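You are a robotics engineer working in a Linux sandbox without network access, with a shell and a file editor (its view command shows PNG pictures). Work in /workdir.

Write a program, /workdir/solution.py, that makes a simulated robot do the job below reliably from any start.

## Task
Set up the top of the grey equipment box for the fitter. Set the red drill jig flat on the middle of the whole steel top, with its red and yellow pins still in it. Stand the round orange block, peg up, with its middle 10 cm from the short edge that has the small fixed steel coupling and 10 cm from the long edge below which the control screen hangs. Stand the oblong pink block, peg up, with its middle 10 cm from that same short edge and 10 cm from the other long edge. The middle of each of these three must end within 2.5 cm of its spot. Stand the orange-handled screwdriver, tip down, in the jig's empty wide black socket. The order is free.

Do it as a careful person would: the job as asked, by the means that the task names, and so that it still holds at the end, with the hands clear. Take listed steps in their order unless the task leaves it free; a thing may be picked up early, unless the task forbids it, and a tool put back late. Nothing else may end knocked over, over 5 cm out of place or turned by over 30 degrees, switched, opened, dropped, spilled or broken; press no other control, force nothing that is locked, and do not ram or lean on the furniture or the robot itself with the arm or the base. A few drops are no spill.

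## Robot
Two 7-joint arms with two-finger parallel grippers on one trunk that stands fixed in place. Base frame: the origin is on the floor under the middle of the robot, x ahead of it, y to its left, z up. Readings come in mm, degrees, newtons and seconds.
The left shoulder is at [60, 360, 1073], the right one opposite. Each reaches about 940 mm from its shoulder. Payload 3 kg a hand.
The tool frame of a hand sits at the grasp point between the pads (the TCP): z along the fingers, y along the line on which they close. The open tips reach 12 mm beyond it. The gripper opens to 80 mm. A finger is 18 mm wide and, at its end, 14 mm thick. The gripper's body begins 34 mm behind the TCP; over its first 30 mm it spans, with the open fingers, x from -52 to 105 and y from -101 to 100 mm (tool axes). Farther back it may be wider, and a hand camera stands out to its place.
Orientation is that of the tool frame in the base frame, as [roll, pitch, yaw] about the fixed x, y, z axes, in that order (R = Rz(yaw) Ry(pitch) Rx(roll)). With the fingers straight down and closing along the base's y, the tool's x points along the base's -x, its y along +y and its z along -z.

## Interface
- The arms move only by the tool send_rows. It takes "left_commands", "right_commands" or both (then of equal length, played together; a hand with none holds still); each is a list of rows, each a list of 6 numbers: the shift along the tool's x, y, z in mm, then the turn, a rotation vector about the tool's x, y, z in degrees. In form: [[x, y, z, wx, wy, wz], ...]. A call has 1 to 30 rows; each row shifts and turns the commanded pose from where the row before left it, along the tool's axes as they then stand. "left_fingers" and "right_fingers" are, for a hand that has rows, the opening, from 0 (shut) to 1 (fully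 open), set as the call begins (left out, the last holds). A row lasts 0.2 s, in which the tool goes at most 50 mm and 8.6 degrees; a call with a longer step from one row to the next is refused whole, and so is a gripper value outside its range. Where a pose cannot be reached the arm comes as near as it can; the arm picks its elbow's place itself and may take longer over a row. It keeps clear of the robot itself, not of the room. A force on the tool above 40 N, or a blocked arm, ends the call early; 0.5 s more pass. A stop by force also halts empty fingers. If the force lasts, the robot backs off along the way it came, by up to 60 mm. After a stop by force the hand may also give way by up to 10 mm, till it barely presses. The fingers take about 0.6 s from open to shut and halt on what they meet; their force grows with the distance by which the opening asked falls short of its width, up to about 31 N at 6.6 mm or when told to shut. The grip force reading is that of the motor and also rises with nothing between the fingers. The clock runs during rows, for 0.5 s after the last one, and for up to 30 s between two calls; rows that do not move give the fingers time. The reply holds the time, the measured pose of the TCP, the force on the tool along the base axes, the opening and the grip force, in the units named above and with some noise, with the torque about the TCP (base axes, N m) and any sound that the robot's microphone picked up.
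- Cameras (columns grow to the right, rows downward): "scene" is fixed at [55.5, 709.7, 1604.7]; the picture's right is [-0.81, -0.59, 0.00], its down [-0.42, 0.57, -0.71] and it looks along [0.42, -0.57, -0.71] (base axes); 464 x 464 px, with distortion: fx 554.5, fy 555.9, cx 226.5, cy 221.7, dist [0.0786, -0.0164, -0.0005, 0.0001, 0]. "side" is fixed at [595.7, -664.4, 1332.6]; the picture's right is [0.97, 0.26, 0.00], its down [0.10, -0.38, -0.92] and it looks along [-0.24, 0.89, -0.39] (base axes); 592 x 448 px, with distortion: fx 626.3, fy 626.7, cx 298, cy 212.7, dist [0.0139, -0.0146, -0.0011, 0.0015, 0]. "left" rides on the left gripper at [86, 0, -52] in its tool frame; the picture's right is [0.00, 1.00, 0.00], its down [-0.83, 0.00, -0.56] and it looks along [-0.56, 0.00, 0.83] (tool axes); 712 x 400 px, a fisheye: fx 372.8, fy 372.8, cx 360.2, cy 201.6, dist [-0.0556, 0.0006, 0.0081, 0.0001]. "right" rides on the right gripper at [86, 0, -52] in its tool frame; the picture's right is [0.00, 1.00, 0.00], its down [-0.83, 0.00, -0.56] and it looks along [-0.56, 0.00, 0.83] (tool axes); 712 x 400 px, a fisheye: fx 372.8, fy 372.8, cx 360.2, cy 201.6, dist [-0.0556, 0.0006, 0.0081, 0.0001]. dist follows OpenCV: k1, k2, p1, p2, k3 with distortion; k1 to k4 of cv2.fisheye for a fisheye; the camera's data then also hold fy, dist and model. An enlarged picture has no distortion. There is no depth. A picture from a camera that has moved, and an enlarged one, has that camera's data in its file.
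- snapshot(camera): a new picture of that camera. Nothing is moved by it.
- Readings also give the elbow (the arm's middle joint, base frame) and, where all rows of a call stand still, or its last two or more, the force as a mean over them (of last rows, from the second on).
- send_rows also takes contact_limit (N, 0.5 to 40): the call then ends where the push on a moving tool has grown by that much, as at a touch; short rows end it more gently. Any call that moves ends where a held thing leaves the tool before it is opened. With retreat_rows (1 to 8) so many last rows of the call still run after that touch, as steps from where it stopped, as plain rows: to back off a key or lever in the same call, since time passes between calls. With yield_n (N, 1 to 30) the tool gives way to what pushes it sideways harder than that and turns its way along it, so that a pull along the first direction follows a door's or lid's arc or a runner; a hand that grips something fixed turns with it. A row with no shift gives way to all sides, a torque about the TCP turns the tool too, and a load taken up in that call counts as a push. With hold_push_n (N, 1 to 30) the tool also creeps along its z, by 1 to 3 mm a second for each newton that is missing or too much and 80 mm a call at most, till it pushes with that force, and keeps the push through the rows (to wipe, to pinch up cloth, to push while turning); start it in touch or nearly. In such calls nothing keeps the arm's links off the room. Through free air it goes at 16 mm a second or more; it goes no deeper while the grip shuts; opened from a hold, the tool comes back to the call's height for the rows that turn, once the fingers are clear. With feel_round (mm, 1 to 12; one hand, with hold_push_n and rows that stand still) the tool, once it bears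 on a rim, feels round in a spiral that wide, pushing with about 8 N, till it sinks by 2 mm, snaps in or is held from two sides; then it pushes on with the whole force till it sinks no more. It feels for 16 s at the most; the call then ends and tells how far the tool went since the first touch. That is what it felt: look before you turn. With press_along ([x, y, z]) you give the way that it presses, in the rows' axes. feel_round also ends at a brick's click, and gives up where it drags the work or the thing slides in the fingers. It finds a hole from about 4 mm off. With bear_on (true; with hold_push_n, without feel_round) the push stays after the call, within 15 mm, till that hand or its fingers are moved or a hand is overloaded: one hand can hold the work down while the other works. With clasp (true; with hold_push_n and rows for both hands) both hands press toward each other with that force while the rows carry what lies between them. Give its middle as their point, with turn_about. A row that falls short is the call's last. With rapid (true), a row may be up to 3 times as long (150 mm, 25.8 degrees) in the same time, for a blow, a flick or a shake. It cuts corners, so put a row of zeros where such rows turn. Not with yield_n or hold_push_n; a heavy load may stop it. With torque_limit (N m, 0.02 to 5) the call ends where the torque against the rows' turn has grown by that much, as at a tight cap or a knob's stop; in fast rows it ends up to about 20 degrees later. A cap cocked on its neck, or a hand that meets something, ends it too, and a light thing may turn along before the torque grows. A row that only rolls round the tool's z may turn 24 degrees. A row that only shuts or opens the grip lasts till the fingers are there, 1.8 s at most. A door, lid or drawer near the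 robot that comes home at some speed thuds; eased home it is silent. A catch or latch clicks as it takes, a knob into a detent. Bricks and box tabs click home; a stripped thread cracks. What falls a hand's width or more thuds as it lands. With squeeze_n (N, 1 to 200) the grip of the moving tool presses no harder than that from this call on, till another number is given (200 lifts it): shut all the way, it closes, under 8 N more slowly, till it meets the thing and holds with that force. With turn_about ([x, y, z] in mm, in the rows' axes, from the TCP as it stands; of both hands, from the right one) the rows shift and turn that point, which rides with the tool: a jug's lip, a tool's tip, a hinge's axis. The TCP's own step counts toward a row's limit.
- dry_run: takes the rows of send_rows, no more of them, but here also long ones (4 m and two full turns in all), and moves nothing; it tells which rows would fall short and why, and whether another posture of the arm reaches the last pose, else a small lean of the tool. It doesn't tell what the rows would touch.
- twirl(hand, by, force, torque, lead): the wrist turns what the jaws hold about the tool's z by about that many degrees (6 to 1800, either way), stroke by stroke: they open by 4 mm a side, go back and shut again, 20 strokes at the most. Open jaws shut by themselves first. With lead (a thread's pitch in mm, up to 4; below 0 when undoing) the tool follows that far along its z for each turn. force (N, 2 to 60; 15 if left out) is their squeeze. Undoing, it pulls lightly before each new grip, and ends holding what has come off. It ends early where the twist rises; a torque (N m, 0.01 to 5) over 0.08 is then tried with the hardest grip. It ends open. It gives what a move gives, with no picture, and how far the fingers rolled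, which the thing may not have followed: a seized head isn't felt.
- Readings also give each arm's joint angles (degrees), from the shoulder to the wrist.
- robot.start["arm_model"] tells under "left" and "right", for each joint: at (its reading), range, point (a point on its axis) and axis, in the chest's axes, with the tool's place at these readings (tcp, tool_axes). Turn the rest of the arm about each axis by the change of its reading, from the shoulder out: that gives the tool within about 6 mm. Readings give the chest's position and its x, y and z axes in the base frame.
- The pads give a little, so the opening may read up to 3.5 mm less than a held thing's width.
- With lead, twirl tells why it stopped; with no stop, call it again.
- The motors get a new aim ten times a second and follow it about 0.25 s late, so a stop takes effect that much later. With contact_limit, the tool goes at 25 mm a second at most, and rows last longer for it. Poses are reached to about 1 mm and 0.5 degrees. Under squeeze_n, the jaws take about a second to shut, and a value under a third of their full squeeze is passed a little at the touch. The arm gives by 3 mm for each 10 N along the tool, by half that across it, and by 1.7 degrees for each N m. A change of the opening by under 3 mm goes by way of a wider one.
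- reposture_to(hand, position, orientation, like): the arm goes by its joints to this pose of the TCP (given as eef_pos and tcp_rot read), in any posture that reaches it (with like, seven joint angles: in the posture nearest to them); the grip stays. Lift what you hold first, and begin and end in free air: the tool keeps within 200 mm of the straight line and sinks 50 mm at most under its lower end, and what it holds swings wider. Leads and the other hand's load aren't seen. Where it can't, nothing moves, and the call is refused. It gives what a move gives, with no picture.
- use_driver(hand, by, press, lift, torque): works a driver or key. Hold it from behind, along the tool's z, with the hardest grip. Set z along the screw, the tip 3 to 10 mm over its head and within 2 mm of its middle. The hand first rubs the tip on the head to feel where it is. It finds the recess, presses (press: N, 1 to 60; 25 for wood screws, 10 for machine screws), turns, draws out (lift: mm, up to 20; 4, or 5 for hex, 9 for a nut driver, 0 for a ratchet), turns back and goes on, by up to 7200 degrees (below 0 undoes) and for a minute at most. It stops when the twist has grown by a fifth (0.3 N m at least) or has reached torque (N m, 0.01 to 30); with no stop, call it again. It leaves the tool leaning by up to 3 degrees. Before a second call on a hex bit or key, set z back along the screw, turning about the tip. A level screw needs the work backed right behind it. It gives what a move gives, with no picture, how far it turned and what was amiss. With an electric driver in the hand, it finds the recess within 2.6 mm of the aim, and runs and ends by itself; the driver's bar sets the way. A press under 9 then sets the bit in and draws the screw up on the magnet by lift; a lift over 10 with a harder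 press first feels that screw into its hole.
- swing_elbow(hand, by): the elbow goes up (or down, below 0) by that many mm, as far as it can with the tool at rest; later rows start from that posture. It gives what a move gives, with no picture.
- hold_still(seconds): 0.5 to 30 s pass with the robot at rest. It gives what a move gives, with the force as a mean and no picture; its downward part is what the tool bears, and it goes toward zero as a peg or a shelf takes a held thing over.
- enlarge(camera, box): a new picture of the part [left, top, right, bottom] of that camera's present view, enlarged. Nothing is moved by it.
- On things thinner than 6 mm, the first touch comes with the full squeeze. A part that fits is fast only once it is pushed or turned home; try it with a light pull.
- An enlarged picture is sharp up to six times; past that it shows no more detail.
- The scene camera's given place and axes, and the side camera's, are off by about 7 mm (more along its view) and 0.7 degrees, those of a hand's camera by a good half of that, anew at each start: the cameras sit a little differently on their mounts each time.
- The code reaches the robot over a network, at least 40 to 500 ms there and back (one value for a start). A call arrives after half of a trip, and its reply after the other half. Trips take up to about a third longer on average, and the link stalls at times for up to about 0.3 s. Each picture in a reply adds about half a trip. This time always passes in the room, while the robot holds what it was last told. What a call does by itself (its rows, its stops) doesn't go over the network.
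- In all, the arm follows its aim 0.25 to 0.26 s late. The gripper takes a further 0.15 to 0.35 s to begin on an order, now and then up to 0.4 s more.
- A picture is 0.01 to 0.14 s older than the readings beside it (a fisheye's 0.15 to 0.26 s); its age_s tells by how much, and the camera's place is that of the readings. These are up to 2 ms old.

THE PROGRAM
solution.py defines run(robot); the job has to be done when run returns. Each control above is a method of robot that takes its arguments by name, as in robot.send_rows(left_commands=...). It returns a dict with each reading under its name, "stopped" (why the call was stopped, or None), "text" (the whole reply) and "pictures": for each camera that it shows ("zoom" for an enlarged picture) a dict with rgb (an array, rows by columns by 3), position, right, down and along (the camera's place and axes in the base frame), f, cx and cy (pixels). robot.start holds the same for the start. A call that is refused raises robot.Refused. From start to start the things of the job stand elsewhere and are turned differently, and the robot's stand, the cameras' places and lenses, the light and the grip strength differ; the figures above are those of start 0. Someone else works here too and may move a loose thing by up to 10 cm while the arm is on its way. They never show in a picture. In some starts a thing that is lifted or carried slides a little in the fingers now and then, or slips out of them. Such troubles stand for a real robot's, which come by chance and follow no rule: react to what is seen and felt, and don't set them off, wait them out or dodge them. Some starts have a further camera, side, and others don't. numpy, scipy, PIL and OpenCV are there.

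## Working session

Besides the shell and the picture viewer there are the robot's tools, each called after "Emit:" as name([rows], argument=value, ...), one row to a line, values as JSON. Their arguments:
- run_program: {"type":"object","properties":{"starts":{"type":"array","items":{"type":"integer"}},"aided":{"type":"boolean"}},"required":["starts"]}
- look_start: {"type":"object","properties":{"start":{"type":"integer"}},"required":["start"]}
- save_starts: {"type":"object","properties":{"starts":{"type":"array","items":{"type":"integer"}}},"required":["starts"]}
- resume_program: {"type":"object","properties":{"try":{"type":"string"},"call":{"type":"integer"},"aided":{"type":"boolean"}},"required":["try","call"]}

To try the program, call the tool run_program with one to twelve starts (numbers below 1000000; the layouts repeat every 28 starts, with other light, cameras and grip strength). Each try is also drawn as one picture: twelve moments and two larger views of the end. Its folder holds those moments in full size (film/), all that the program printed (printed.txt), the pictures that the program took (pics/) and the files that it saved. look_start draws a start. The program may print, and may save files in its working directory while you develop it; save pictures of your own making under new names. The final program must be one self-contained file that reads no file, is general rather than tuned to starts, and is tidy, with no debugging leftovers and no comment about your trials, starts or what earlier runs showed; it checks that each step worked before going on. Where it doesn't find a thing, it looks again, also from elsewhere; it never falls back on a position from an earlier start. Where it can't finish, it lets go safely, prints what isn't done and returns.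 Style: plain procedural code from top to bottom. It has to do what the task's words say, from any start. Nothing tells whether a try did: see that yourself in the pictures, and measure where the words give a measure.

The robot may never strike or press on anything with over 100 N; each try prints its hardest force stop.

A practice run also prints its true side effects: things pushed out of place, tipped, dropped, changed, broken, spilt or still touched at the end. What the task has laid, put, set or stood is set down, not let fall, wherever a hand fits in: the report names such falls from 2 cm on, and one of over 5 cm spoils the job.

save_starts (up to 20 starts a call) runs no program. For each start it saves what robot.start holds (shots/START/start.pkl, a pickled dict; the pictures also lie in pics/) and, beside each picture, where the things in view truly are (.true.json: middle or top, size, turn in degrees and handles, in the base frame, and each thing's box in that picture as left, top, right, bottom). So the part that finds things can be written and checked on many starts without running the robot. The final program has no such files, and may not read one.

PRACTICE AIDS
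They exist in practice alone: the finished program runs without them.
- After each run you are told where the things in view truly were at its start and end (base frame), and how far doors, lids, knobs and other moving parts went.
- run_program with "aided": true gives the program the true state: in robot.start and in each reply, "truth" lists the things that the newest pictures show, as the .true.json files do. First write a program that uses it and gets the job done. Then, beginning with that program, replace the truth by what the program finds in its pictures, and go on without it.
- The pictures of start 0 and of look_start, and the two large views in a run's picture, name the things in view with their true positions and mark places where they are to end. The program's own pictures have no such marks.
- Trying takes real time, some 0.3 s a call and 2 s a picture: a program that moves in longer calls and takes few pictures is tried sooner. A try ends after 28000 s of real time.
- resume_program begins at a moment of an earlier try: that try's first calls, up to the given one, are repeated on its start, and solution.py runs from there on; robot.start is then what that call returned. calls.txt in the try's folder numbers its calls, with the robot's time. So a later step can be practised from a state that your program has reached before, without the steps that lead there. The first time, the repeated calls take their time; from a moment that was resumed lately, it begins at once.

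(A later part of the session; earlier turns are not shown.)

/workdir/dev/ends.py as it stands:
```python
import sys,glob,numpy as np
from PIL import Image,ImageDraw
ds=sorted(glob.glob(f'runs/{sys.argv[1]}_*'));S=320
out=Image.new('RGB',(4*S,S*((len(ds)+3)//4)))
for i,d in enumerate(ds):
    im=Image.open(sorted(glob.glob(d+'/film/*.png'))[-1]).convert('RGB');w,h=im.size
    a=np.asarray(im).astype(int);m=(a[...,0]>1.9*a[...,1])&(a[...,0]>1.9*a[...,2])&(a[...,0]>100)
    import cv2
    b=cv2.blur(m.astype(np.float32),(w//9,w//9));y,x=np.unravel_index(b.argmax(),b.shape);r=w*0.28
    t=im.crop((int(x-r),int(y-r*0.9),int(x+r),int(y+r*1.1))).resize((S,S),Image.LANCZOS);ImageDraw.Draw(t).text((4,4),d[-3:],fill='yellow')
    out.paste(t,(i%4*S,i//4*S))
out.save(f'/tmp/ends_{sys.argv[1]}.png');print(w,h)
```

View /tmp/ends_051.png

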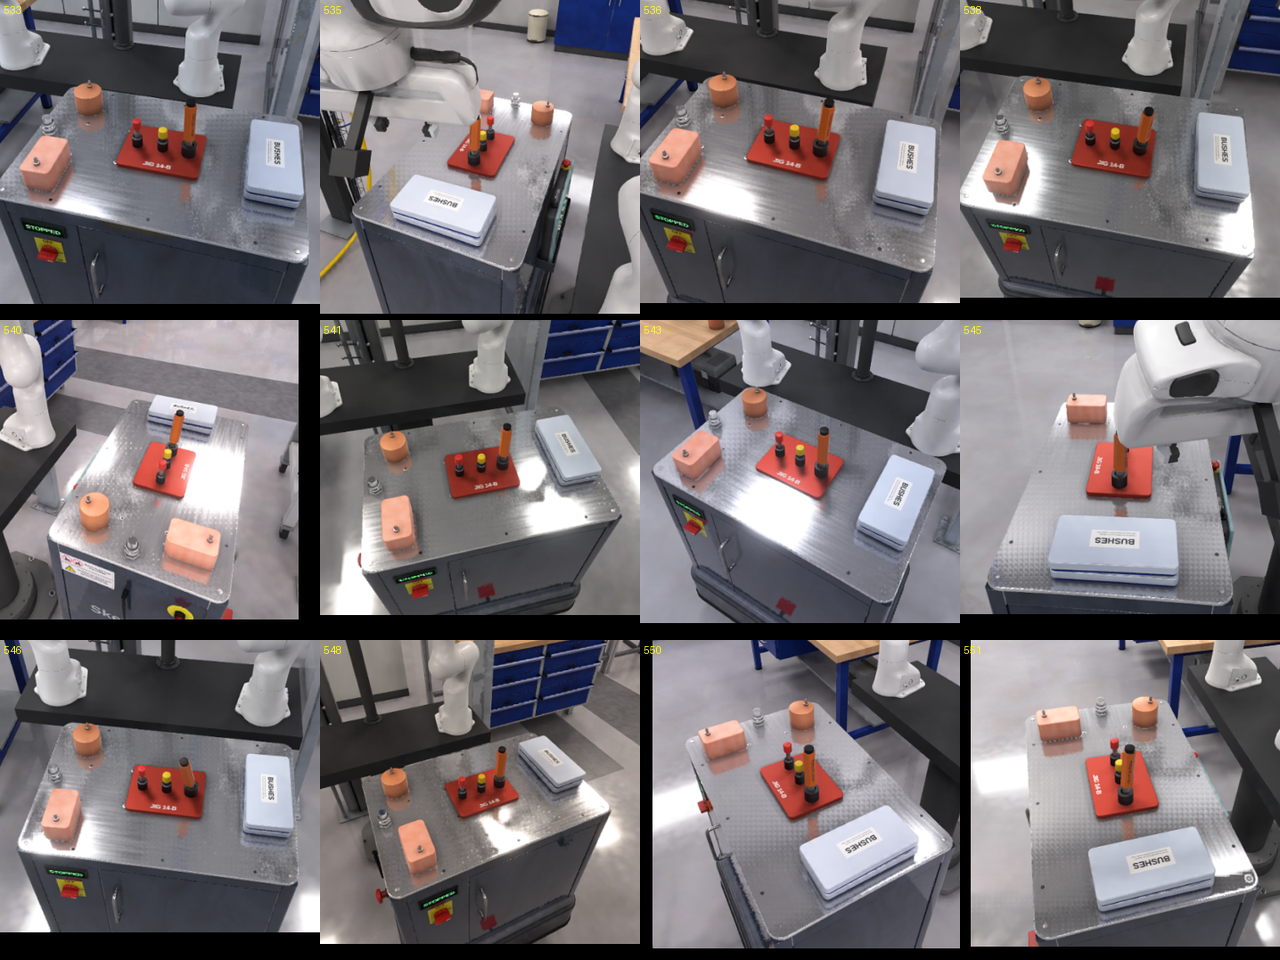

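Emit:
run_program(starts=[552,554,556,558,560,562,570,575,577,581,583,585])

```text
start 552: the program ran to its end; ended at 377 s after 219 calls; force stops 0; side effects: none; picture: runs/052_start552/film.png
truly, at the start (base frame, mm): drill jig middle [821.0, 140.0, 887.0], turned 0.0 degrees; equipment box top top [711.0, 40.0, 866.0], turned 0.0 degrees; round locating nest middle [537.0, 360.0, 907.0], turned 0.0 degrees; oblong locating nest middle [876.0, 365.0, 907.0], turned 1.0 degrees; torque driver middle [561.0, 90.0, 879.0], turned 0.0 degrees; jig's bush socket top [821.0, 205.0, 867.0], turned 0.0 degrees; coupling dust cap middle [707.0, -215.0, 909.0], turned 0.0 degrees; sealed kit pack middle [702.0, 355.0, 906.0], turned 1.0 degrees; sealed kit pack middle [700.0, 355.0, 879.0], turned 0.0 degrees; pendant stop button middle [468.0, -30.0, 803.0], slid to 0.0 (shut 0.0, open 5.0); pendant power switch middle [468.0, 150.0, 795.0], turned to 90.0 degrees (shut 0.0, open 90.0)
truly, at the end (base frame, mm): drill jig middle [710.0, 93.0, 887.0], turned -7.0 degrees; equipment box top top [711.0, 40.0, 866.0], turned 0.0 degrees; round locating nest middle [585.0, -151.0, 907.0], turned 0.0 degrees; oblong locating nest middle [834.0, -151.0, 907.0], turned -29.0 degrees; torque driver middle [728.0, 151.0, 949.0], turned 4.0 degrees; jig's bush socket top [718.0, 158.0, 867.0], turned -7.0 degrees
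truly, parts that move: pendant stop button slides from 0 (shut) to 5 (open) mm: 0 at the start, 0 to 0 on the way, 0 at the end; pendant power switch turns from 0 (shut) to 90 (open) degrees: 90 at the start, 90 to 90 on the way, 90 at the end; equipment box isolator turns from 0 (shut) to 90 (open) degrees: 90 at the start, 90 to 90 on the way, 90 at the end; antenna turns from 0 (shut) to 180 (open) degrees: 0 at the start, 0 to 0 on the way, 0 at the end; emergency stop button slides from 0 (shut) to 6 (open) mm: 0 at the start, 0 to 0 on the way, 0 at the end; equipment box door turns from 0 (shut) to 110 (open) degrees: 0 at the start, 0 to 0 on the way, 0 at the end; blue reset button slides from 0 (shut) to 3 (open) mm: -0 at the start, -0 to -0 on the way, -0 at the end
Done: all four things are in their places.

start 554: the program ran to its end; ended at 342 s after 168 calls; force stops 0; side effects: none; picture: runs/052_start554/film.png
truly, at the start (base frame, mm): drill jig middle [694.0, 140.0, 887.0], turned 0.0 degrees; equipment box top top [584.0, 40.0, 866.0], turned 0.0 degrees; round locating nest middle [410.0, 360.0, 907.0], turned 0.0 degrees; oblong locating nest middle [749.0, 365.0, 907.0], turned 1.0 degrees; torque driver middle [434.0, 90.0, 879.0], turned 0.0 degrees; jig's bush socket top [694.0, 205.0, 867.0], turned 0.0 degrees; coupling dust cap middle [580.0, -215.0, 909.0], turned 0.0 degrees; sealed kit pack middle [575.0, 355.0, 906.0], turned 1.0 degrees; sealed kit pack middle [573.0, 355.0, 879.0], turned 0.0 degrees; red locating pin middle [694.0, 75.0, 919.0], turned 0.0 degrees; yellow locating pin middle [694.0, 140.0, 911.0], turned 0.0 degrees; emergency stop button middle [717.0, -277.0, 749.0], slid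 to 0.0 (shut 0.0, open 6.0); pendant power switch middle [341.0, 150.0, 795.0], turned to 90.0 degrees (shut 0.0, open 90.0); pendant stop button middle [341.0, -30.0, 803.0], slid to 0.0 (shut 0.0, open 5.0)
truly, at the end (base frame, mm): drill jig middle [582.0, 90.0, 887.0], turned 0.0 degrees; equipment box top top [584.0, 40.0, 866.0], turned 0.0 degrees; round locating nest middle [459.0, -148.0, 907.0], turned 0.0 degrees; oblong locating nest middle [709.0, -153.0, 907.0], turned -29.0 degrees; torque driver middle [582.0, 157.0, 951.0], turned -40.0 degrees; jig's bush socket top [582.0, 155.0, 867.0], turned 0.0 degrees; coupling dust cap middle [580.0, -215.0, 909.0], turned 0.0 degrees; sealed kit pack middle [575.0, 355.0, 906.0], turned 1.0 degrees
truly, parts that move: emergency stop button slides from 0 (shut) to 6 (open) mm: 0 at the start, 0 to 0 on the way, 0 at the end; pendant power switch turns from 0 (shut) to 90 (open) degrees: 90 at the start, 90 to 90 on the way, 90 at the end; pendant stop button slides from 0 (shut) to 5 (open) mm: 0 at the start, 0 to 0 on the way, 0 at the end; equipment box isolator turns from 0 (shut) to 90 (open) degrees: 90 at the start, 90 to 90 on the way, 90 at the end; equipment box door turns from 0 (shut) to 110 (open) degrees: 0 at the start, 0 to 0 on the way, 0 at the end; antenna turns from 0 (shut) to 180 (open) degrees: 0 at the start, 0 to 0 on the way, 0 at the end; blue reset button slides from 0 (shut) to 3 (open) mm: -0 at the start, -0 to -0 on the way, -0 at the end
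Done: all four things are in their places.

start 556: the program ran to its end; ended at 271 s after 170 calls; force stops 0; side effects: none; picture: runs/052_start556/film.png
truly, at the start (base frame, mm): drill jig middle [664.0, 366.0, 887.0], turned 0.0 degrees; equipment box top top [554.0, 266.0, 866.0], turned 0.0 degrees; round locating nest middle [380.0, 586.0, 907.0], turned 0.0 degrees; oblong locating nest middle [719.0, 591.0, 907.0], turned 1.0 degrees; torque driver middle [404.0, 316.0, 879.0], turned 0.0 degrees; jig's bush socket top [664.0, 431.0, 867.0], turned 0.0 degrees; coupling dust cap middle [550.0, 11.0, 909.0], turned 0.0 degrees; sealed kit pack middle [545.0, 581.0, 906.0], turned 1.0 degrees; sealed kit pack middle [543.0, 581.0, 879.0], turned 0.0 degrees; yellow locating pin middle [664.0, 366.0, 911.0], turned 0.0 degrees; red locating pin middle [664.0, 301.0, 919.0], turned 0.0 degrees; pendant power switch middle [311.0, 376.0, 795.0], turned to 90.0 degrees (shut 0.0, open 90.0); pendant stop button middle [311.0, 196.0, 803.0], slid to 0.0 (shut 0.0, open 5.0); emergency stop button middle [687.0, -51.0, 749.0], slid to 0.0 (shut 0.0, open 6.0); antenna middle [553.0, -41.0, 700.0], turned to 0.0 degrees (shut 0.0, open 180.0)
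truly, at the end (base frame, mm): drill jig middle [554.0, 318.0, 887.0], turned 0.0 degrees; equipment box top top [554.0, 266.0, 866.0], turned 0.0 degrees; round locating nest middle [429.0, 73.0, 907.0], turned -1.0 degrees; oblong locating nest middle [678.0, 74.0, 907.0], turned 2.0 degrees; torque driver middle [554.0, 385.0, 951.0], turned -40.0 degrees; jig's bush socket top [554.0, 383.0, 867.0], turned 0.0 degrees; sealed kit pack middle [545.0, 581.0, 906.0], turned 1.0 degrees; sealed kit pack middle [543.0, 581.0, 879.0], turned 0.0 degrees
truly, parts that move: pendant power switch turns from 0 (shut) to 90 (open) degrees: 90 at the start, 90 to 90 on the way, 90 at the end; pendant stop button slides from 0 (shut) to 5 (open) mm: 0 at the start, 0 to 0 on the way, 0 at the end; emergency stop button slides from 0 (shut) to 6 (open) mm: 0 at the start, 0 to 0 on the way, 0 at the end; antenna turns from 0 (shut) to 180 (open) degrees: 0 at the start, 0 to 0 on the way, 0 at the end; equipment box isolator turns from 0 (shut) to 90 (open) degrees: 90 at the start, 90 to 90 on the way, 90 at the end; blue reset button slides from 0 (shut) to 3 (open) mm: -0 at the start, -0 to -0 on the way, -0 at the end; equipment box door turns from 0 (shut) to 110 (open) degrees: 0 at the start, 0 to 0 on the way, 0 at the end
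Done: all four things are in their places.

start 558: the program ran to its end; ended at 368 s after 226 calls; force stops 0; side effects: none; picture: runs/052_start558/film.png
truly, at the start (base frame, mm): drill jig middle [664.0, 78.0, 887.0], turned 0.0 degrees; equipment box top top [554.0, -22.0, 866.0], turned 0.0 degrees; round locating nest middle [380.0, 298.0, 907.0], turned 0.0 degrees; oblong locating nest middle [719.0, 303.0, 907.0], turned 1.0 degrees; torque driver middle [404.0, 28.0, 879.0], turned 0.0 degrees; jig's bush socket top [664.0, 143.0, 867.0], turned 0.0 degrees; coupling dust cap middle [550.0, -277.0, 909.0], turned 0.0 degrees; red locating pin middle [664.0, 13.0, 919.0], turned 0.0 degrees; sealed kit pack middle [545.0, 293.0, 906.0], turned 1.0 degrees; yellow locating pin middle [664.0, 78.0, 911.0], turned 0.0 degrees; sealed kit pack middle [543.0, 293.0, 879.0], turned 0.0 degrees; pendant stop button middle [311.0, -92.0, 803.0], slid to 0.0 (shut 0.0, open 5.0)
truly, at the end (base frame, mm): drill jig middle [554.0, 26.0, 887.0], turned 0.0 degrees; equipment box top top [554.0, -22.0, 866.0], turned 0.0 degrees; round locating nest middle [429.0, -216.0, 907.0], turned 0.0 degrees; oblong locating nest middle [679.0, -216.0, 907.0], turned -27.0 degrees; torque driver middle [559.0, 80.0, 949.0], turned -37.0 degrees; jig's bush socket top [554.0, 91.0, 867.0], turned 0.0 degrees; coupling dust cap middle [550.0, -277.0, 909.0], turned 0.0 degrees; sealed kit pack middle [545.0, 293.0, 906.0], turned 1.0 degrees; sealed kit pack middle [543.0, 293.0, 879.0], turned 0.0 degrees
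truly, parts that move: pendant stop button slides from 0 (shut) to 5 (open) mm: 0 at the start, 0 to 0 on the way, 0 at the end; pendant power switch turns from 0 (shut) to 90 (open) degrees: 90 at the start, 90 to 90 on the way, 90 at the end; equipment box isolator turns from 0 (shut) to 90 (open) degrees: 90 at the start, 90 to 90 on the way, 90 at the end; equipment box door turns from 0 (shut) to 110 (open) degrees: 0 at the start, 0 to 0 on the way, 0 at the end; antenna turns from 0 (shut) to 180 (open) degrees: 0 at the start, 0 to 0 on the way, 0 at the end; emergency stop button slides from 0 (shut) to 6 (open) mm: 0 at the start, 0 to 0 on the way, 0 at the end; blue reset button slides from 0 (shut) to 3 (open) mm: -0 at the start, -0 to -0 on the way, -0 at the end
Done: all four things are in their places.

start 560: the program ran to its end; ended at 293 s after 196 calls; force stops 0; side effects: none; picture: runs/052_start560/film.png
truly, at the start (base frame, mm): drill jig middle [369.0, 110.0, 887.0], turned 180.0 degrees; equipment box top top [479.0, 210.0, 866.0], turned -180.0 degrees; round locating nest middle [653.0, -110.0, 907.0], turned 180.0 degrees; oblong locating nest middle [314.0, -115.0, 907.0], turned -179.0 degrees; torque driver middle [629.0, 160.0, 879.0], turned 180.0 degrees; jig's bush socket top [369.0, 45.0, 867.0], turned 180.0 degrees; sealed kit pack middle [488.0, -105.0, 906.0], turned -179.0 degrees; sealed kit pack middle [490.0, -105.0, 879.0], turned -180.0 degrees; red locating pin middle [369.0, 175.0, 919.0], turned 180.0 degrees; coupling dust cap middle [483.0, 465.0, 909.0], turned -180.0 degrees; yellow locating pin middle [369.0, 110.0, 911.0], turned 180.0 degrees; pendant power switch middle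 [722.0, 100.0, 795.0], turned to 90.0 degrees (shut 0.0, open 90.0)
truly, at the end (base frame, mm): drill jig middle [478.0, 156.0, 887.0], turned 180.0 degrees; equipment box top top [479.0, 210.0, 866.0], turned -180.0 degrees; round locating nest middle [604.0, 401.0, 907.0], turned 180.0 degrees; oblong locating nest middle [354.0, 401.0, 907.0], turned 122.0 degrees; torque driver middle [480.0, 91.0, 951.0], turned -180.0 degrees; jig's bush socket top [478.0, 91.0, 867.0], turned 180.0 degrees; coupling dust cap middle [483.0, 465.0, 909.0], turned -180.0 degrees
truly, parts that move: pendant power switch turns from 0 (shut) to 90 (open) degrees: 90 at the start, 90 to 90 on the way, 90 at the end; pendant stop button slides from 0 (shut) to 5 (open) mm: 0 at the start, 0 to 0 on the way, 0 at the end; equipment box isolator turns from 0 (shut) to 90 (open) degrees: 90 at the start, 90 to 90 on the way, 90 at the end; equipment box door turns from 0 (shut) to 110 (open) degrees: 0 at the start, 0 to 0 on the way, 0 at the end; antenna turns from 0 (shut) to 180 (open) degrees: 0 at the start, 0 to 0 on the way, 0 at the end; emergency stop button slides from 0 (shut) to 6 (open) mm: -0 at the start, -0 to -0 on the way, 0 at the end
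Done: all four things are in their places.

start 562: the program ran to its end; ended at 277 s after 172 calls; force stops 0; side effects: none; picture: runs/052_start562/film.png
truly, at the start (base frame, mm): drill jig middle [664.0, 77.0, 887.0], turned 0.0 degrees; equipment box top top [554.0, -23.0, 866.0], turned 0.0 degrees; round locating nest middle [380.0, 297.0, 907.0], turned 0.0 degrees; oblong locating nest middle [719.0, 302.0, 907.0], turned 1.0 degrees; torque driver middle [404.0, 27.0, 879.0], turned 0.0 degrees; jig's bush socket top [664.0, 142.0, 867.0], turned 0.0 degrees; sealed kit pack middle [545.0, 292.0, 906.0], turned 1.0 degrees; sealed kit pack middle [543.0, 292.0, 879.0], turned 0.0 degrees; coupling dust cap middle [550.0, -278.0, 909.0], turned 0.0 degrees; red locating pin middle [664.0, 12.0, 919.0], turned 0.0 degrees; yellow locating pin middle [664.0, 77.0, 911.0], turned 0.0 degrees
truly, at the end (base frame, mm): drill jig middle [556.0, 29.0, 887.0], turned 0.0 degrees; equipment box top top [554.0, -23.0, 866.0], turned 0.0 degrees; round locating nest middle [430.0, -217.0, 907.0], turned 0.0 degrees; oblong locating nest middle [678.0, -214.0, 907.0], turned 91.0 degrees; torque driver middle [555.0, 92.0, 951.0], turned -40.0 degrees; jig's bush socket top [556.0, 94.0, 867.0], turned 0.0 degrees; coupling dust cap middle [550.0, -278.0, 909.0], turned 0.0 degrees; sealed kit pack middle [545.0, 292.0, 906.0], turned 1.0 degrees; sealed kit pack middle [543.0, 292.0, 879.0], turned 0.0 degrees
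truly, parts that move: pendant power switch turns from 0 (shut) to 90 (open) degrees: 90 at the start, 90 to 90 on the way, 90 at the end; pendant stop button slides from 0 (shut) to 5 (open) mm: 0 at the start, 0 to 0 on the way, 0 at the end; antenna turns from 0 (shut) to 180 (open) degrees: 0 at the start, 0 to 0 on the way, 0 at the end; emergency stop button slides from 0 (shut) to 6 (open) mm: 0 at the start, 0 to 0 on the way, 0 at the end; blue reset button slides from 0 (shut) to 3 (open) mm: -0 at the start, -0 to -0 on the way, -0 at the end; equipment box isolator turns from 0 (shut) to 90 (open) degrees: 90 at the start, 90 to 90 on the way, 90 at the end; equipment box door turns from 0 (shut) to 110 (open) degrees: 0 at the start, 0 to 0 on the way, 0 at the end
Done: all four things are in their places.

start 570: the program ran to its end; ended at 294 s after 176 calls; force stops 0; side effects: none; picture: runs/052_start570/film.png
truly, at the start (base frame, mm): drill jig middle [664.0, 106.0, 887.0], turned 0.0 degrees; equipment box top top [554.0, 6.0, 866.0], turned 0.0 degrees; round locating nest middle [380.0, 326.0, 907.0], turned 0.0 degrees; oblong locating nest middle [719.0, 331.0, 907.0], turned 1.0 degrees; torque driver middle [404.0, 56.0, 879.0], turned 0.0 degrees; jig's bush socket top [664.0, 171.0, 867.0], turned 0.0 degrees; sealed kit pack middle [545.0, 321.0, 906.0], turned 1.0 degrees; sealed kit pack middle [543.0, 321.0, 879.0], turned 0.0 degrees; red locating pin middle [664.0, 41.0, 919.0], turned 0.0 degrees; coupling dust cap middle [550.0, -249.0, 909.0], turned 0.0 degrees; yellow locating pin middle [664.0, 106.0, 911.0], turned 0.0 degrees
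truly, at the end (base frame, mm): drill jig middle [554.0, 56.0, 887.0], turned 0.0 degrees; equipment box top top [554.0, 6.0, 866.0], turned 0.0 degrees; round locating nest middle [429.0, -187.0, 907.0], turned 0.0 degrees; oblong locating nest middle [678.0, -187.0, 907.0], turned -29.0 degrees; torque driver middle [552.0, 122.0, 951.0], turned 80.0 degrees; jig's bush socket top [554.0, 121.0, 867.0], turned 0.0 degrees; coupling dust cap middle [550.0, -249.0, 909.0], turned 0.0 degrees; sealed kit pack middle [545.0, 321.0, 906.0], turned 1.0 degrees; sealed kit pack middle [543.0, 321.0, 879.0], turned 0.0 degrees
truly, parts that move: pendant power switch turns from 0 (shut) to 90 (open) degrees: 90 at the start, 90 to 90 on the way, 90 at the end; pendant stop button slides from 0 (shut) to 5 (open) mm: 0 at the start, 0 to 0 on the way, 0 at the end; equipment box isolator turns from 0 (shut) to 90 (open) degrees: 90 at the start, 90 to 90 on the way, 90 at the end; equipment box door turns from 0 (shut) to 110 (open) degrees: 0 at the start, 0 to 0 on the way, 0 at the end; antenna turns from 0 (shut) to 180 (open) degrees: 0 at the start, 0 to 0 on the way, 0 at the end; emergency stop button slides from 0 (shut) to 6 (open) mm: 0 at the start, 0 to 0 on the way, 0 at the end; blue reset button slides from 0 (shut) to 3 (open) mm: -0 at the start, -0 to -0 on the way, -0 at the end
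Done: all four things are in their places.

start 575: the program ran to its end; ended at 342 s after 209 calls; force stops 0; side effects: none; picture: runs/052_start575/film.png
truly, at the start (base frame, mm): drill jig middle [664.0, 220.0, 887.0], turned 0.0 degrees; equipment box top top [554.0, 120.0, 866.0], turned 0.0 degrees; round locating nest middle [380.0, 440.0, 907.0], turned 0.0 degrees; oblong locating nest middle [719.0, 445.0, 907.0], turned 1.0 degrees; torque driver middle [404.0, 170.0, 879.0], turned 0.0 degrees; jig's bush socket top [664.0, 285.0, 867.0], turned 0.0 degrees; coupling dust cap middle [550.0, -135.0, 909.0], turned 0.0 degrees; sealed kit pack middle [545.0, 435.0, 906.0], turned 1.0 degrees; sealed kit pack middle [543.0, 435.0, 879.0], turned 0.0 degrees; red locating pin middle [664.0, 155.0, 919.0], turned 0.0 degrees; yellow locating pin middle [664.0, 220.0, 911.0], turned 0.0 degrees; pendant stop button middle [311.0, 50.0, 803.0], slid to 0.0 (shut 0.0, open 5.0)
truly, at the end (base frame, mm): drill jig middle [555.0, 170.0, 887.0], turned 0.0 degrees; equipment box top top [554.0, 120.0, 866.0], turned 0.0 degrees; round locating nest middle [426.0, -76.0, 907.0], turned -1.0 degrees; oblong locating nest middle [678.0, -74.0, 907.0], turned 1.0 degrees; torque driver middle [555.0, 235.0, 951.0], turned 80.0 degrees; jig's bush socket top [555.0, 235.0, 867.0], turned 0.0 degrees; sealed kit pack middle [545.0, 435.0, 906.0], turned 1.0 degrees; sealed kit pack middle [543.0, 435.0, 879.0], turned 0.0 degrees
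truly, parts that move: pendant stop button slides from 0 (shut) to 5 (open) mm: 0 at the start, 0 to 0 on the way, 0 at the end; equipment box isolator turns from 0 (shut) to 90 (open) degrees: 90 at the start, 90 to 90 on the way, 90 at the end; pendant power switch turns from 0 (shut) to 90 (open) degrees: 90 at the start, 90 to 90 on the way, 90 at the end; emergency stop button slides from 0 (shut) to 6 (open) mm: 0 at the start, 0 to 0 on the way, 0 at the end; antenna turns from 0 (shut) to 180 (open) degrees: 0 at the start, 0 to 0 on the way, 0 at the end; blue reset button slides from 0 (shut) to 3 (open) mm: -0 at the start, -0 to -0 on the way, -0 at the end; equipment box door turns from 0 (shut) to 110 (open) degrees: 0 at the start, 0 to 0 on the way, 0 at the end
Done: all four things are in their places.

start 577: the program ran to its end; ended at 374 s after 220 calls; force stops 0; side effects: none; picture: runs/052_start577/film.png
truly, at the start (base frame, mm): drill jig middle [714.0, -17.0, 887.0], turned 0.0 degrees; equipment box top top [604.0, -117.0, 866.0], turned 0.0 degrees; round locating nest middle [430.0, 203.0, 907.0], turned 0.0 degrees; oblong locating nest middle [769.0, 208.0, 907.0], turned 1.0 degrees; torque driver middle [454.0, -67.0, 879.0], turned 0.0 degrees; jig's bush socket top [714.0, 48.0, 867.0], turned 0.0 degrees; coupling dust cap middle [600.0, -372.0, 909.0], turned 0.0 degrees; sealed kit pack middle [595.0, 198.0, 906.0], turned 1.0 degrees; sealed kit pack middle [593.0, 198.0, 879.0], turned 0.0 degrees; red locating pin middle [714.0, -82.0, 919.0], turned 0.0 degrees; pendant stop button middle [361.0, -187.0, 803.0], slid to 0.0 (shut 0.0, open 5.0); yellow locating pin middle [714.0, -17.0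, 911.0], turned 0.0 degrees
truly, at the end (base frame, mm): drill jig middle [605.0, -65.0, 887.0], turned 0.0 degrees; equipment box top top [604.0, -117.0, 866.0], turned 0.0 degrees; round locating nest middle [478.0, -310.0, 907.0], turned 0.0 degrees; oblong locating nest middle [731.0, -308.0, 907.0], turned 2.0 degrees; torque driver middle [608.0, 0.0, 951.0], turned 0.0 degrees; jig's bush socket top [605.0, 0.0, 867.0], turned 0.0 degrees; coupling dust cap middle [600.0, -372.0, 909.0], turned 0.0 degrees; sealed kit pack middle [595.0, 198.0, 906.0], turned 1.0 degrees
truly, parts that move: pendant stop button slides from 0 (shut) to 5 (open) mm: 0 at the start, 0 to 0 on the way, 0 at the end; pendant power switch turns from 0 (shut) to 90 (open) degrees: 90 at the start, 90 to 90 on the way, 90 at the end; antenna turns from 0 (shut) to 180 (open) degrees: 0 at the start, 0 to 0 on the way, 0 at the end; emergency stop button slides from 0 (shut) to 6 (open) mm: 0 at the start, 0 to 0 on the way, 0 at the end; equipment box door turns from 0 (shut) to 110 (open) degrees: 0 at the start, 0 to 0 on the way, 0 at the end
Done: all four things are in their places.

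start 581: the program ran to its end; ended at 289 s after 169 calls; force stops 0; side effects: none; picture: runs/052_start581/film.png
truly, at the start (base frame, mm): drill jig middle [614.0, -27.0, 887.0], turned 0.0 degrees; equipment box top top [504.0, -127.0, 866.0], turned 0.0 degrees; round locating nest middle [330.0, 193.0, 907.0], turned 0.0 degrees; oblong locating nest middle [669.0, 198.0, 907.0], turned 1.0 degrees; torque driver middle [354.0, -77.0, 879.0], turned 0.0 degrees; jig's bush socket top [614.0, 38.0, 867.0], turned 0.0 degrees; sealed kit pack middle [495.0, 188.0, 906.0], turned 1.0 degrees; coupling dust cap middle [500.0, -382.0, 909.0], turned 0.0 degrees; sealed kit pack middle [493.0, 188.0, 879.0], turned 0.0 degrees; red locating pin middle [614.0, -92.0, 919.0], turned 0.0 degrees; yellow locating pin middle [614.0, -27.0, 911.0], turned 0.0 degrees
truly, at the end (base frame, mm): drill jig middle [510.0, -72.0, 887.0], turned 0.0 degrees; equipment box top top [504.0, -127.0, 866.0], turned 0.0 degrees; round locating nest middle [381.0, -315.0, 907.0], turned -5.0 degrees; oblong locating nest middle [628.0, -318.0, 907.0], turned 1.0 degrees; torque driver middle [510.0, -12.0, 951.0], turned 0.0 degrees; jig's bush socket top [510.0, -7.0, 867.0], turned 0.0 degrees; coupling dust cap middle [500.0, -382.0, 909.0], turned 0.0 degrees; sealed kit pack middle [495.0, 188.0, 906.0], turned 1.0 degrees; sealed kit pack middle [493.0, 188.0, 879.0], turned 0.0 degrees
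truly, parts that move: pendant power switch turns from 0 (shut) to 90 (open) degrees: 90 at the start, 90 to 90 on the way, 90 at the end; pendant stop button slides from 0 (shut) to 5 (open) mm: 0 at the start, 0 to 0 on the way, 0 at the end; equipment box isolator turns from 0 (shut) to 90 (open) degrees: 90 at the start, 90 to 90 on the way, 90 at the end; equipment box door turns from 0 (shut) to 110 (open) degrees: 0 at the start, 0 to 0 on the way, 0 at the end; antenna turns from 0 (shut) to 180 (open) degrees: 0 at the start, 0 to 0 on the way, 0 at the end
Done: all four things are in their places.

start 583: the program ran to its end; ended at 414 s after 226 calls; force stops 0; side effects: none; picture: runs/052_start583/film.png
truly, at the start (base frame, mm): drill jig middle [862.0, 140.0, 887.0], turned 0.0 degrees; equipment box top top [752.0, 40.0, 866.0], turned 0.0 degrees; round locating nest middle [578.0, 360.0, 907.0], turned 0.0 degrees; oblong locating nest middle [917.0, 365.0, 907.0], turned 1.0 degrees; torque driver middle [602.0, 90.0, 879.0], turned 0.0 degrees; jig's bush socket top [862.0, 205.0, 867.0], turned 0.0 degrees; coupling dust cap middle [748.0, -215.0, 909.0], turned 0.0 degrees; pendant stop button middle [509.0, -30.0, 803.0], slid to 0.0 (shut 0.0, open 5.0); sealed kit pack middle [743.0, 355.0, 906.0], turned 1.0 degrees; pendant power switch middle [509.0, 150.0, 795.0], turned to 90.0 degrees (shut 0.0, open 90.0); sealed kit pack middle [741.0, 355.0, 879.0], turned 0.0 degrees; red locating pin middle [862.0, 75.0, 919.0], turned 0.0 degrees
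truly, at the end (base frame, mm): drill jig middle [752.0, 95.0, 887.0], turned -1.0 degrees; equipment box top top [752.0, 40.0, 866.0], turned 0.0 degrees; round locating nest middle [626.0, -148.0, 907.0], turned -1.0 degrees; oblong locating nest middle [877.0, -149.0, 907.0], turned 2.0 degrees; torque driver middle [752.0, 169.0, 951.0], turned 0.0 degrees; jig's bush socket top [753.0, 160.0, 867.0], turned -1.0 degrees
truly, parts that move: pendant stop button slides from 0 (shut) to 5 (open) mm: 0 at the start, 0 to 0 on the way, 0 at the end; pendant power switch turns from 0 (shut) to 90 (open) degrees: 90 at the start, 90 to 90 on the way, 90 at the end; antenna turns from 0 (shut) to 180 (open) degrees: 0 at the start, 0 to 0 on the way, 0 at the end; emergency stop button slides from 0 (shut) to 6 (open) mm: 0 at the start, 0 to 0 on the way, 0 at the end; equipment box door turns from 0 (shut) to 110 (open) degrees: 0 at the start, 0 to 0 on the way, 0 at the end
Done: all four things are in their places.

start 585: the program ran to its end; ended at 287 s after 171 calls; force stops 0; side effects: none; picture: runs/052_start585/film.png
truly, at the start (base frame, mm): drill jig middle [617.0, 140.0, 887.0], turned 0.0 degrees; equipment box top top [507.0, 40.0, 866.0], turned 0.0 degrees; round locating nest middle [333.0, 360.0, 907.0], turned 0.0 degrees; oblong locating nest middle [672.0, 365.0, 907.0], turned 1.0 degrees; torque driver middle [357.0, 90.0, 879.0], turned 0.0 degrees; jig's bush socket top [617.0, 205.0, 867.0], turned 0.0 degrees; sealed kit pack middle [498.0, 355.0, 906.0], turned 1.0 degrees; coupling dust cap middle [503.0, -215.0, 909.0], turned 0.0 degrees; sealed kit pack middle [496.0, 355.0, 879.0], turned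 0.0 degrees; yellow locating pin middle [617.0, 140.0, 911.0], turned 0.0 degrees; red locating pin middle [617.0, 75.0, 919.0], turned 0.0 degrees
truly, at the end (base frame, mm): drill jig middle [506.0, 91.0, 887.0], turned 0.0 degrees; equipment box top top [507.0, 40.0, 866.0], turned 0.0 degrees; round locating nest middle [383.0, -151.0, 907.0], turned 0.0 degrees; oblong locating nest middle [634.0, -153.0, 907.0], turned 1.0 degrees; torque driver middle [508.0, 156.0, 951.0], turned -40.0 degrees; jig's bush socket top [506.0, 156.0, 867.0], turned 0.0 degrees; coupling dust cap middle [503.0, -215.0, 909.0], turned 0.0 degrees; sealed kit pack middle [498.0, 355.0, 906.0], turned 1.0 degrees; sealed kit pack middle [496.0, 355.0, 879.0], turned 0.0 degrees
truly, parts that move: pendant power switch turns from 0 (shut) to 90 (open) degrees: 90 at the start, 90 to 90 on the way, 90 at the end; pendant stop button slides from 0 (shut) to 5 (open) mm: 0 at the start, 0 to 0 on the way, 0 at the end; equipment box isolator turns from 0 (shut) to 90 (open) degrees: 90 at the start, 90 to 90 on the way, 90 at the end; equipment box door turns from 0 (shut) to 110 (open) degrees: 0 at the start, 0 to 0 on the way, 0 at the end; antenna turns from 0 (shut) to 180 (open) degrees: 0 at the start, 0 to 0 on the way, 0 at the end; emergency stop button slides from 0 (shut) to 6 (open) mm: 0 at the start, 0 to 0 on the way, 0 at the end
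Done: all four things are in their places.
```

```bash
cd /workdir && python dev/ends.py 052; cmp solution.py /tmp/clean_v7.py && cmp solution.py runs/052_start585/solution.py && cmp solution.py runs/051_start533/solution.py && echo same; grep -n -i -E "debug|truth|open\(|imwrite|pickle|\.save|start [0-9]|trial[s ].*showed" solution.py; python -m pyflakes solution.py 2>&1 | head
# grips per try: the grip check is a hold_still followed by a single snapshot
for d in runs/051_* runs/052_*; do n=$(awk '{print $4}' $d/calls.txt | uniq -c | awk '{if(p2=="hold_still"&&p1=="snapshot"&&c1==1&&$2=="send_rows"&&r2=="send_rows")k++; r2=p2;p2=p1;p1=$2;c1=$1} END{print k}'); echo -n "${d##*start}:$n "; done
```

```text
640 400
same
python3.13: No module named pyflakes
533:6 535:3 536:4 538:3 540:3 541:3 543:6 545:3 546:3 548:4 550:5 551:3 552:5 554:3 556:3 558:3 560:3 562:3 570:3 575:3 577:4 581:3 583:5 585:3 
```

View /tmp/ends_052.png

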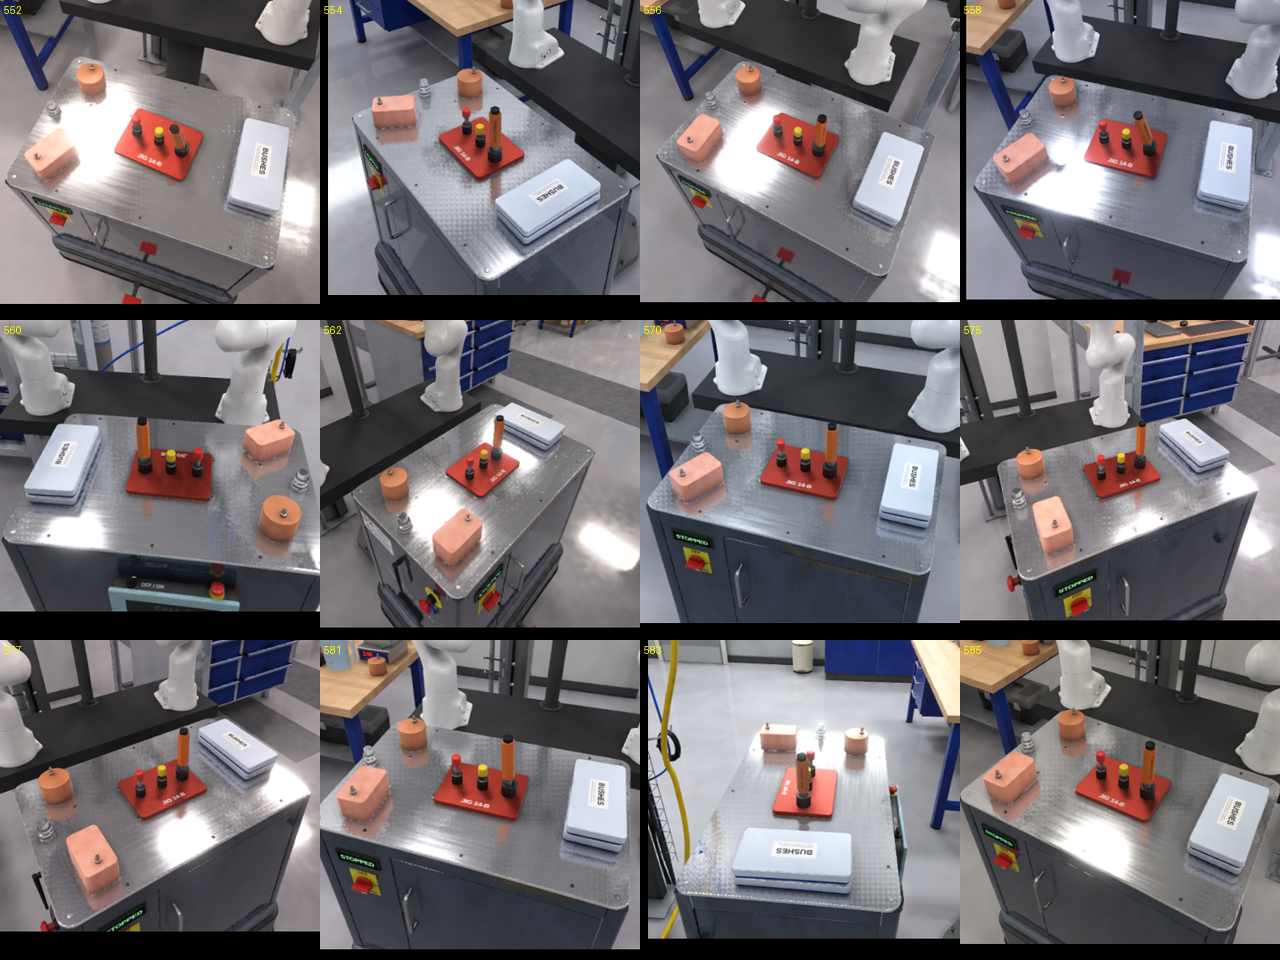

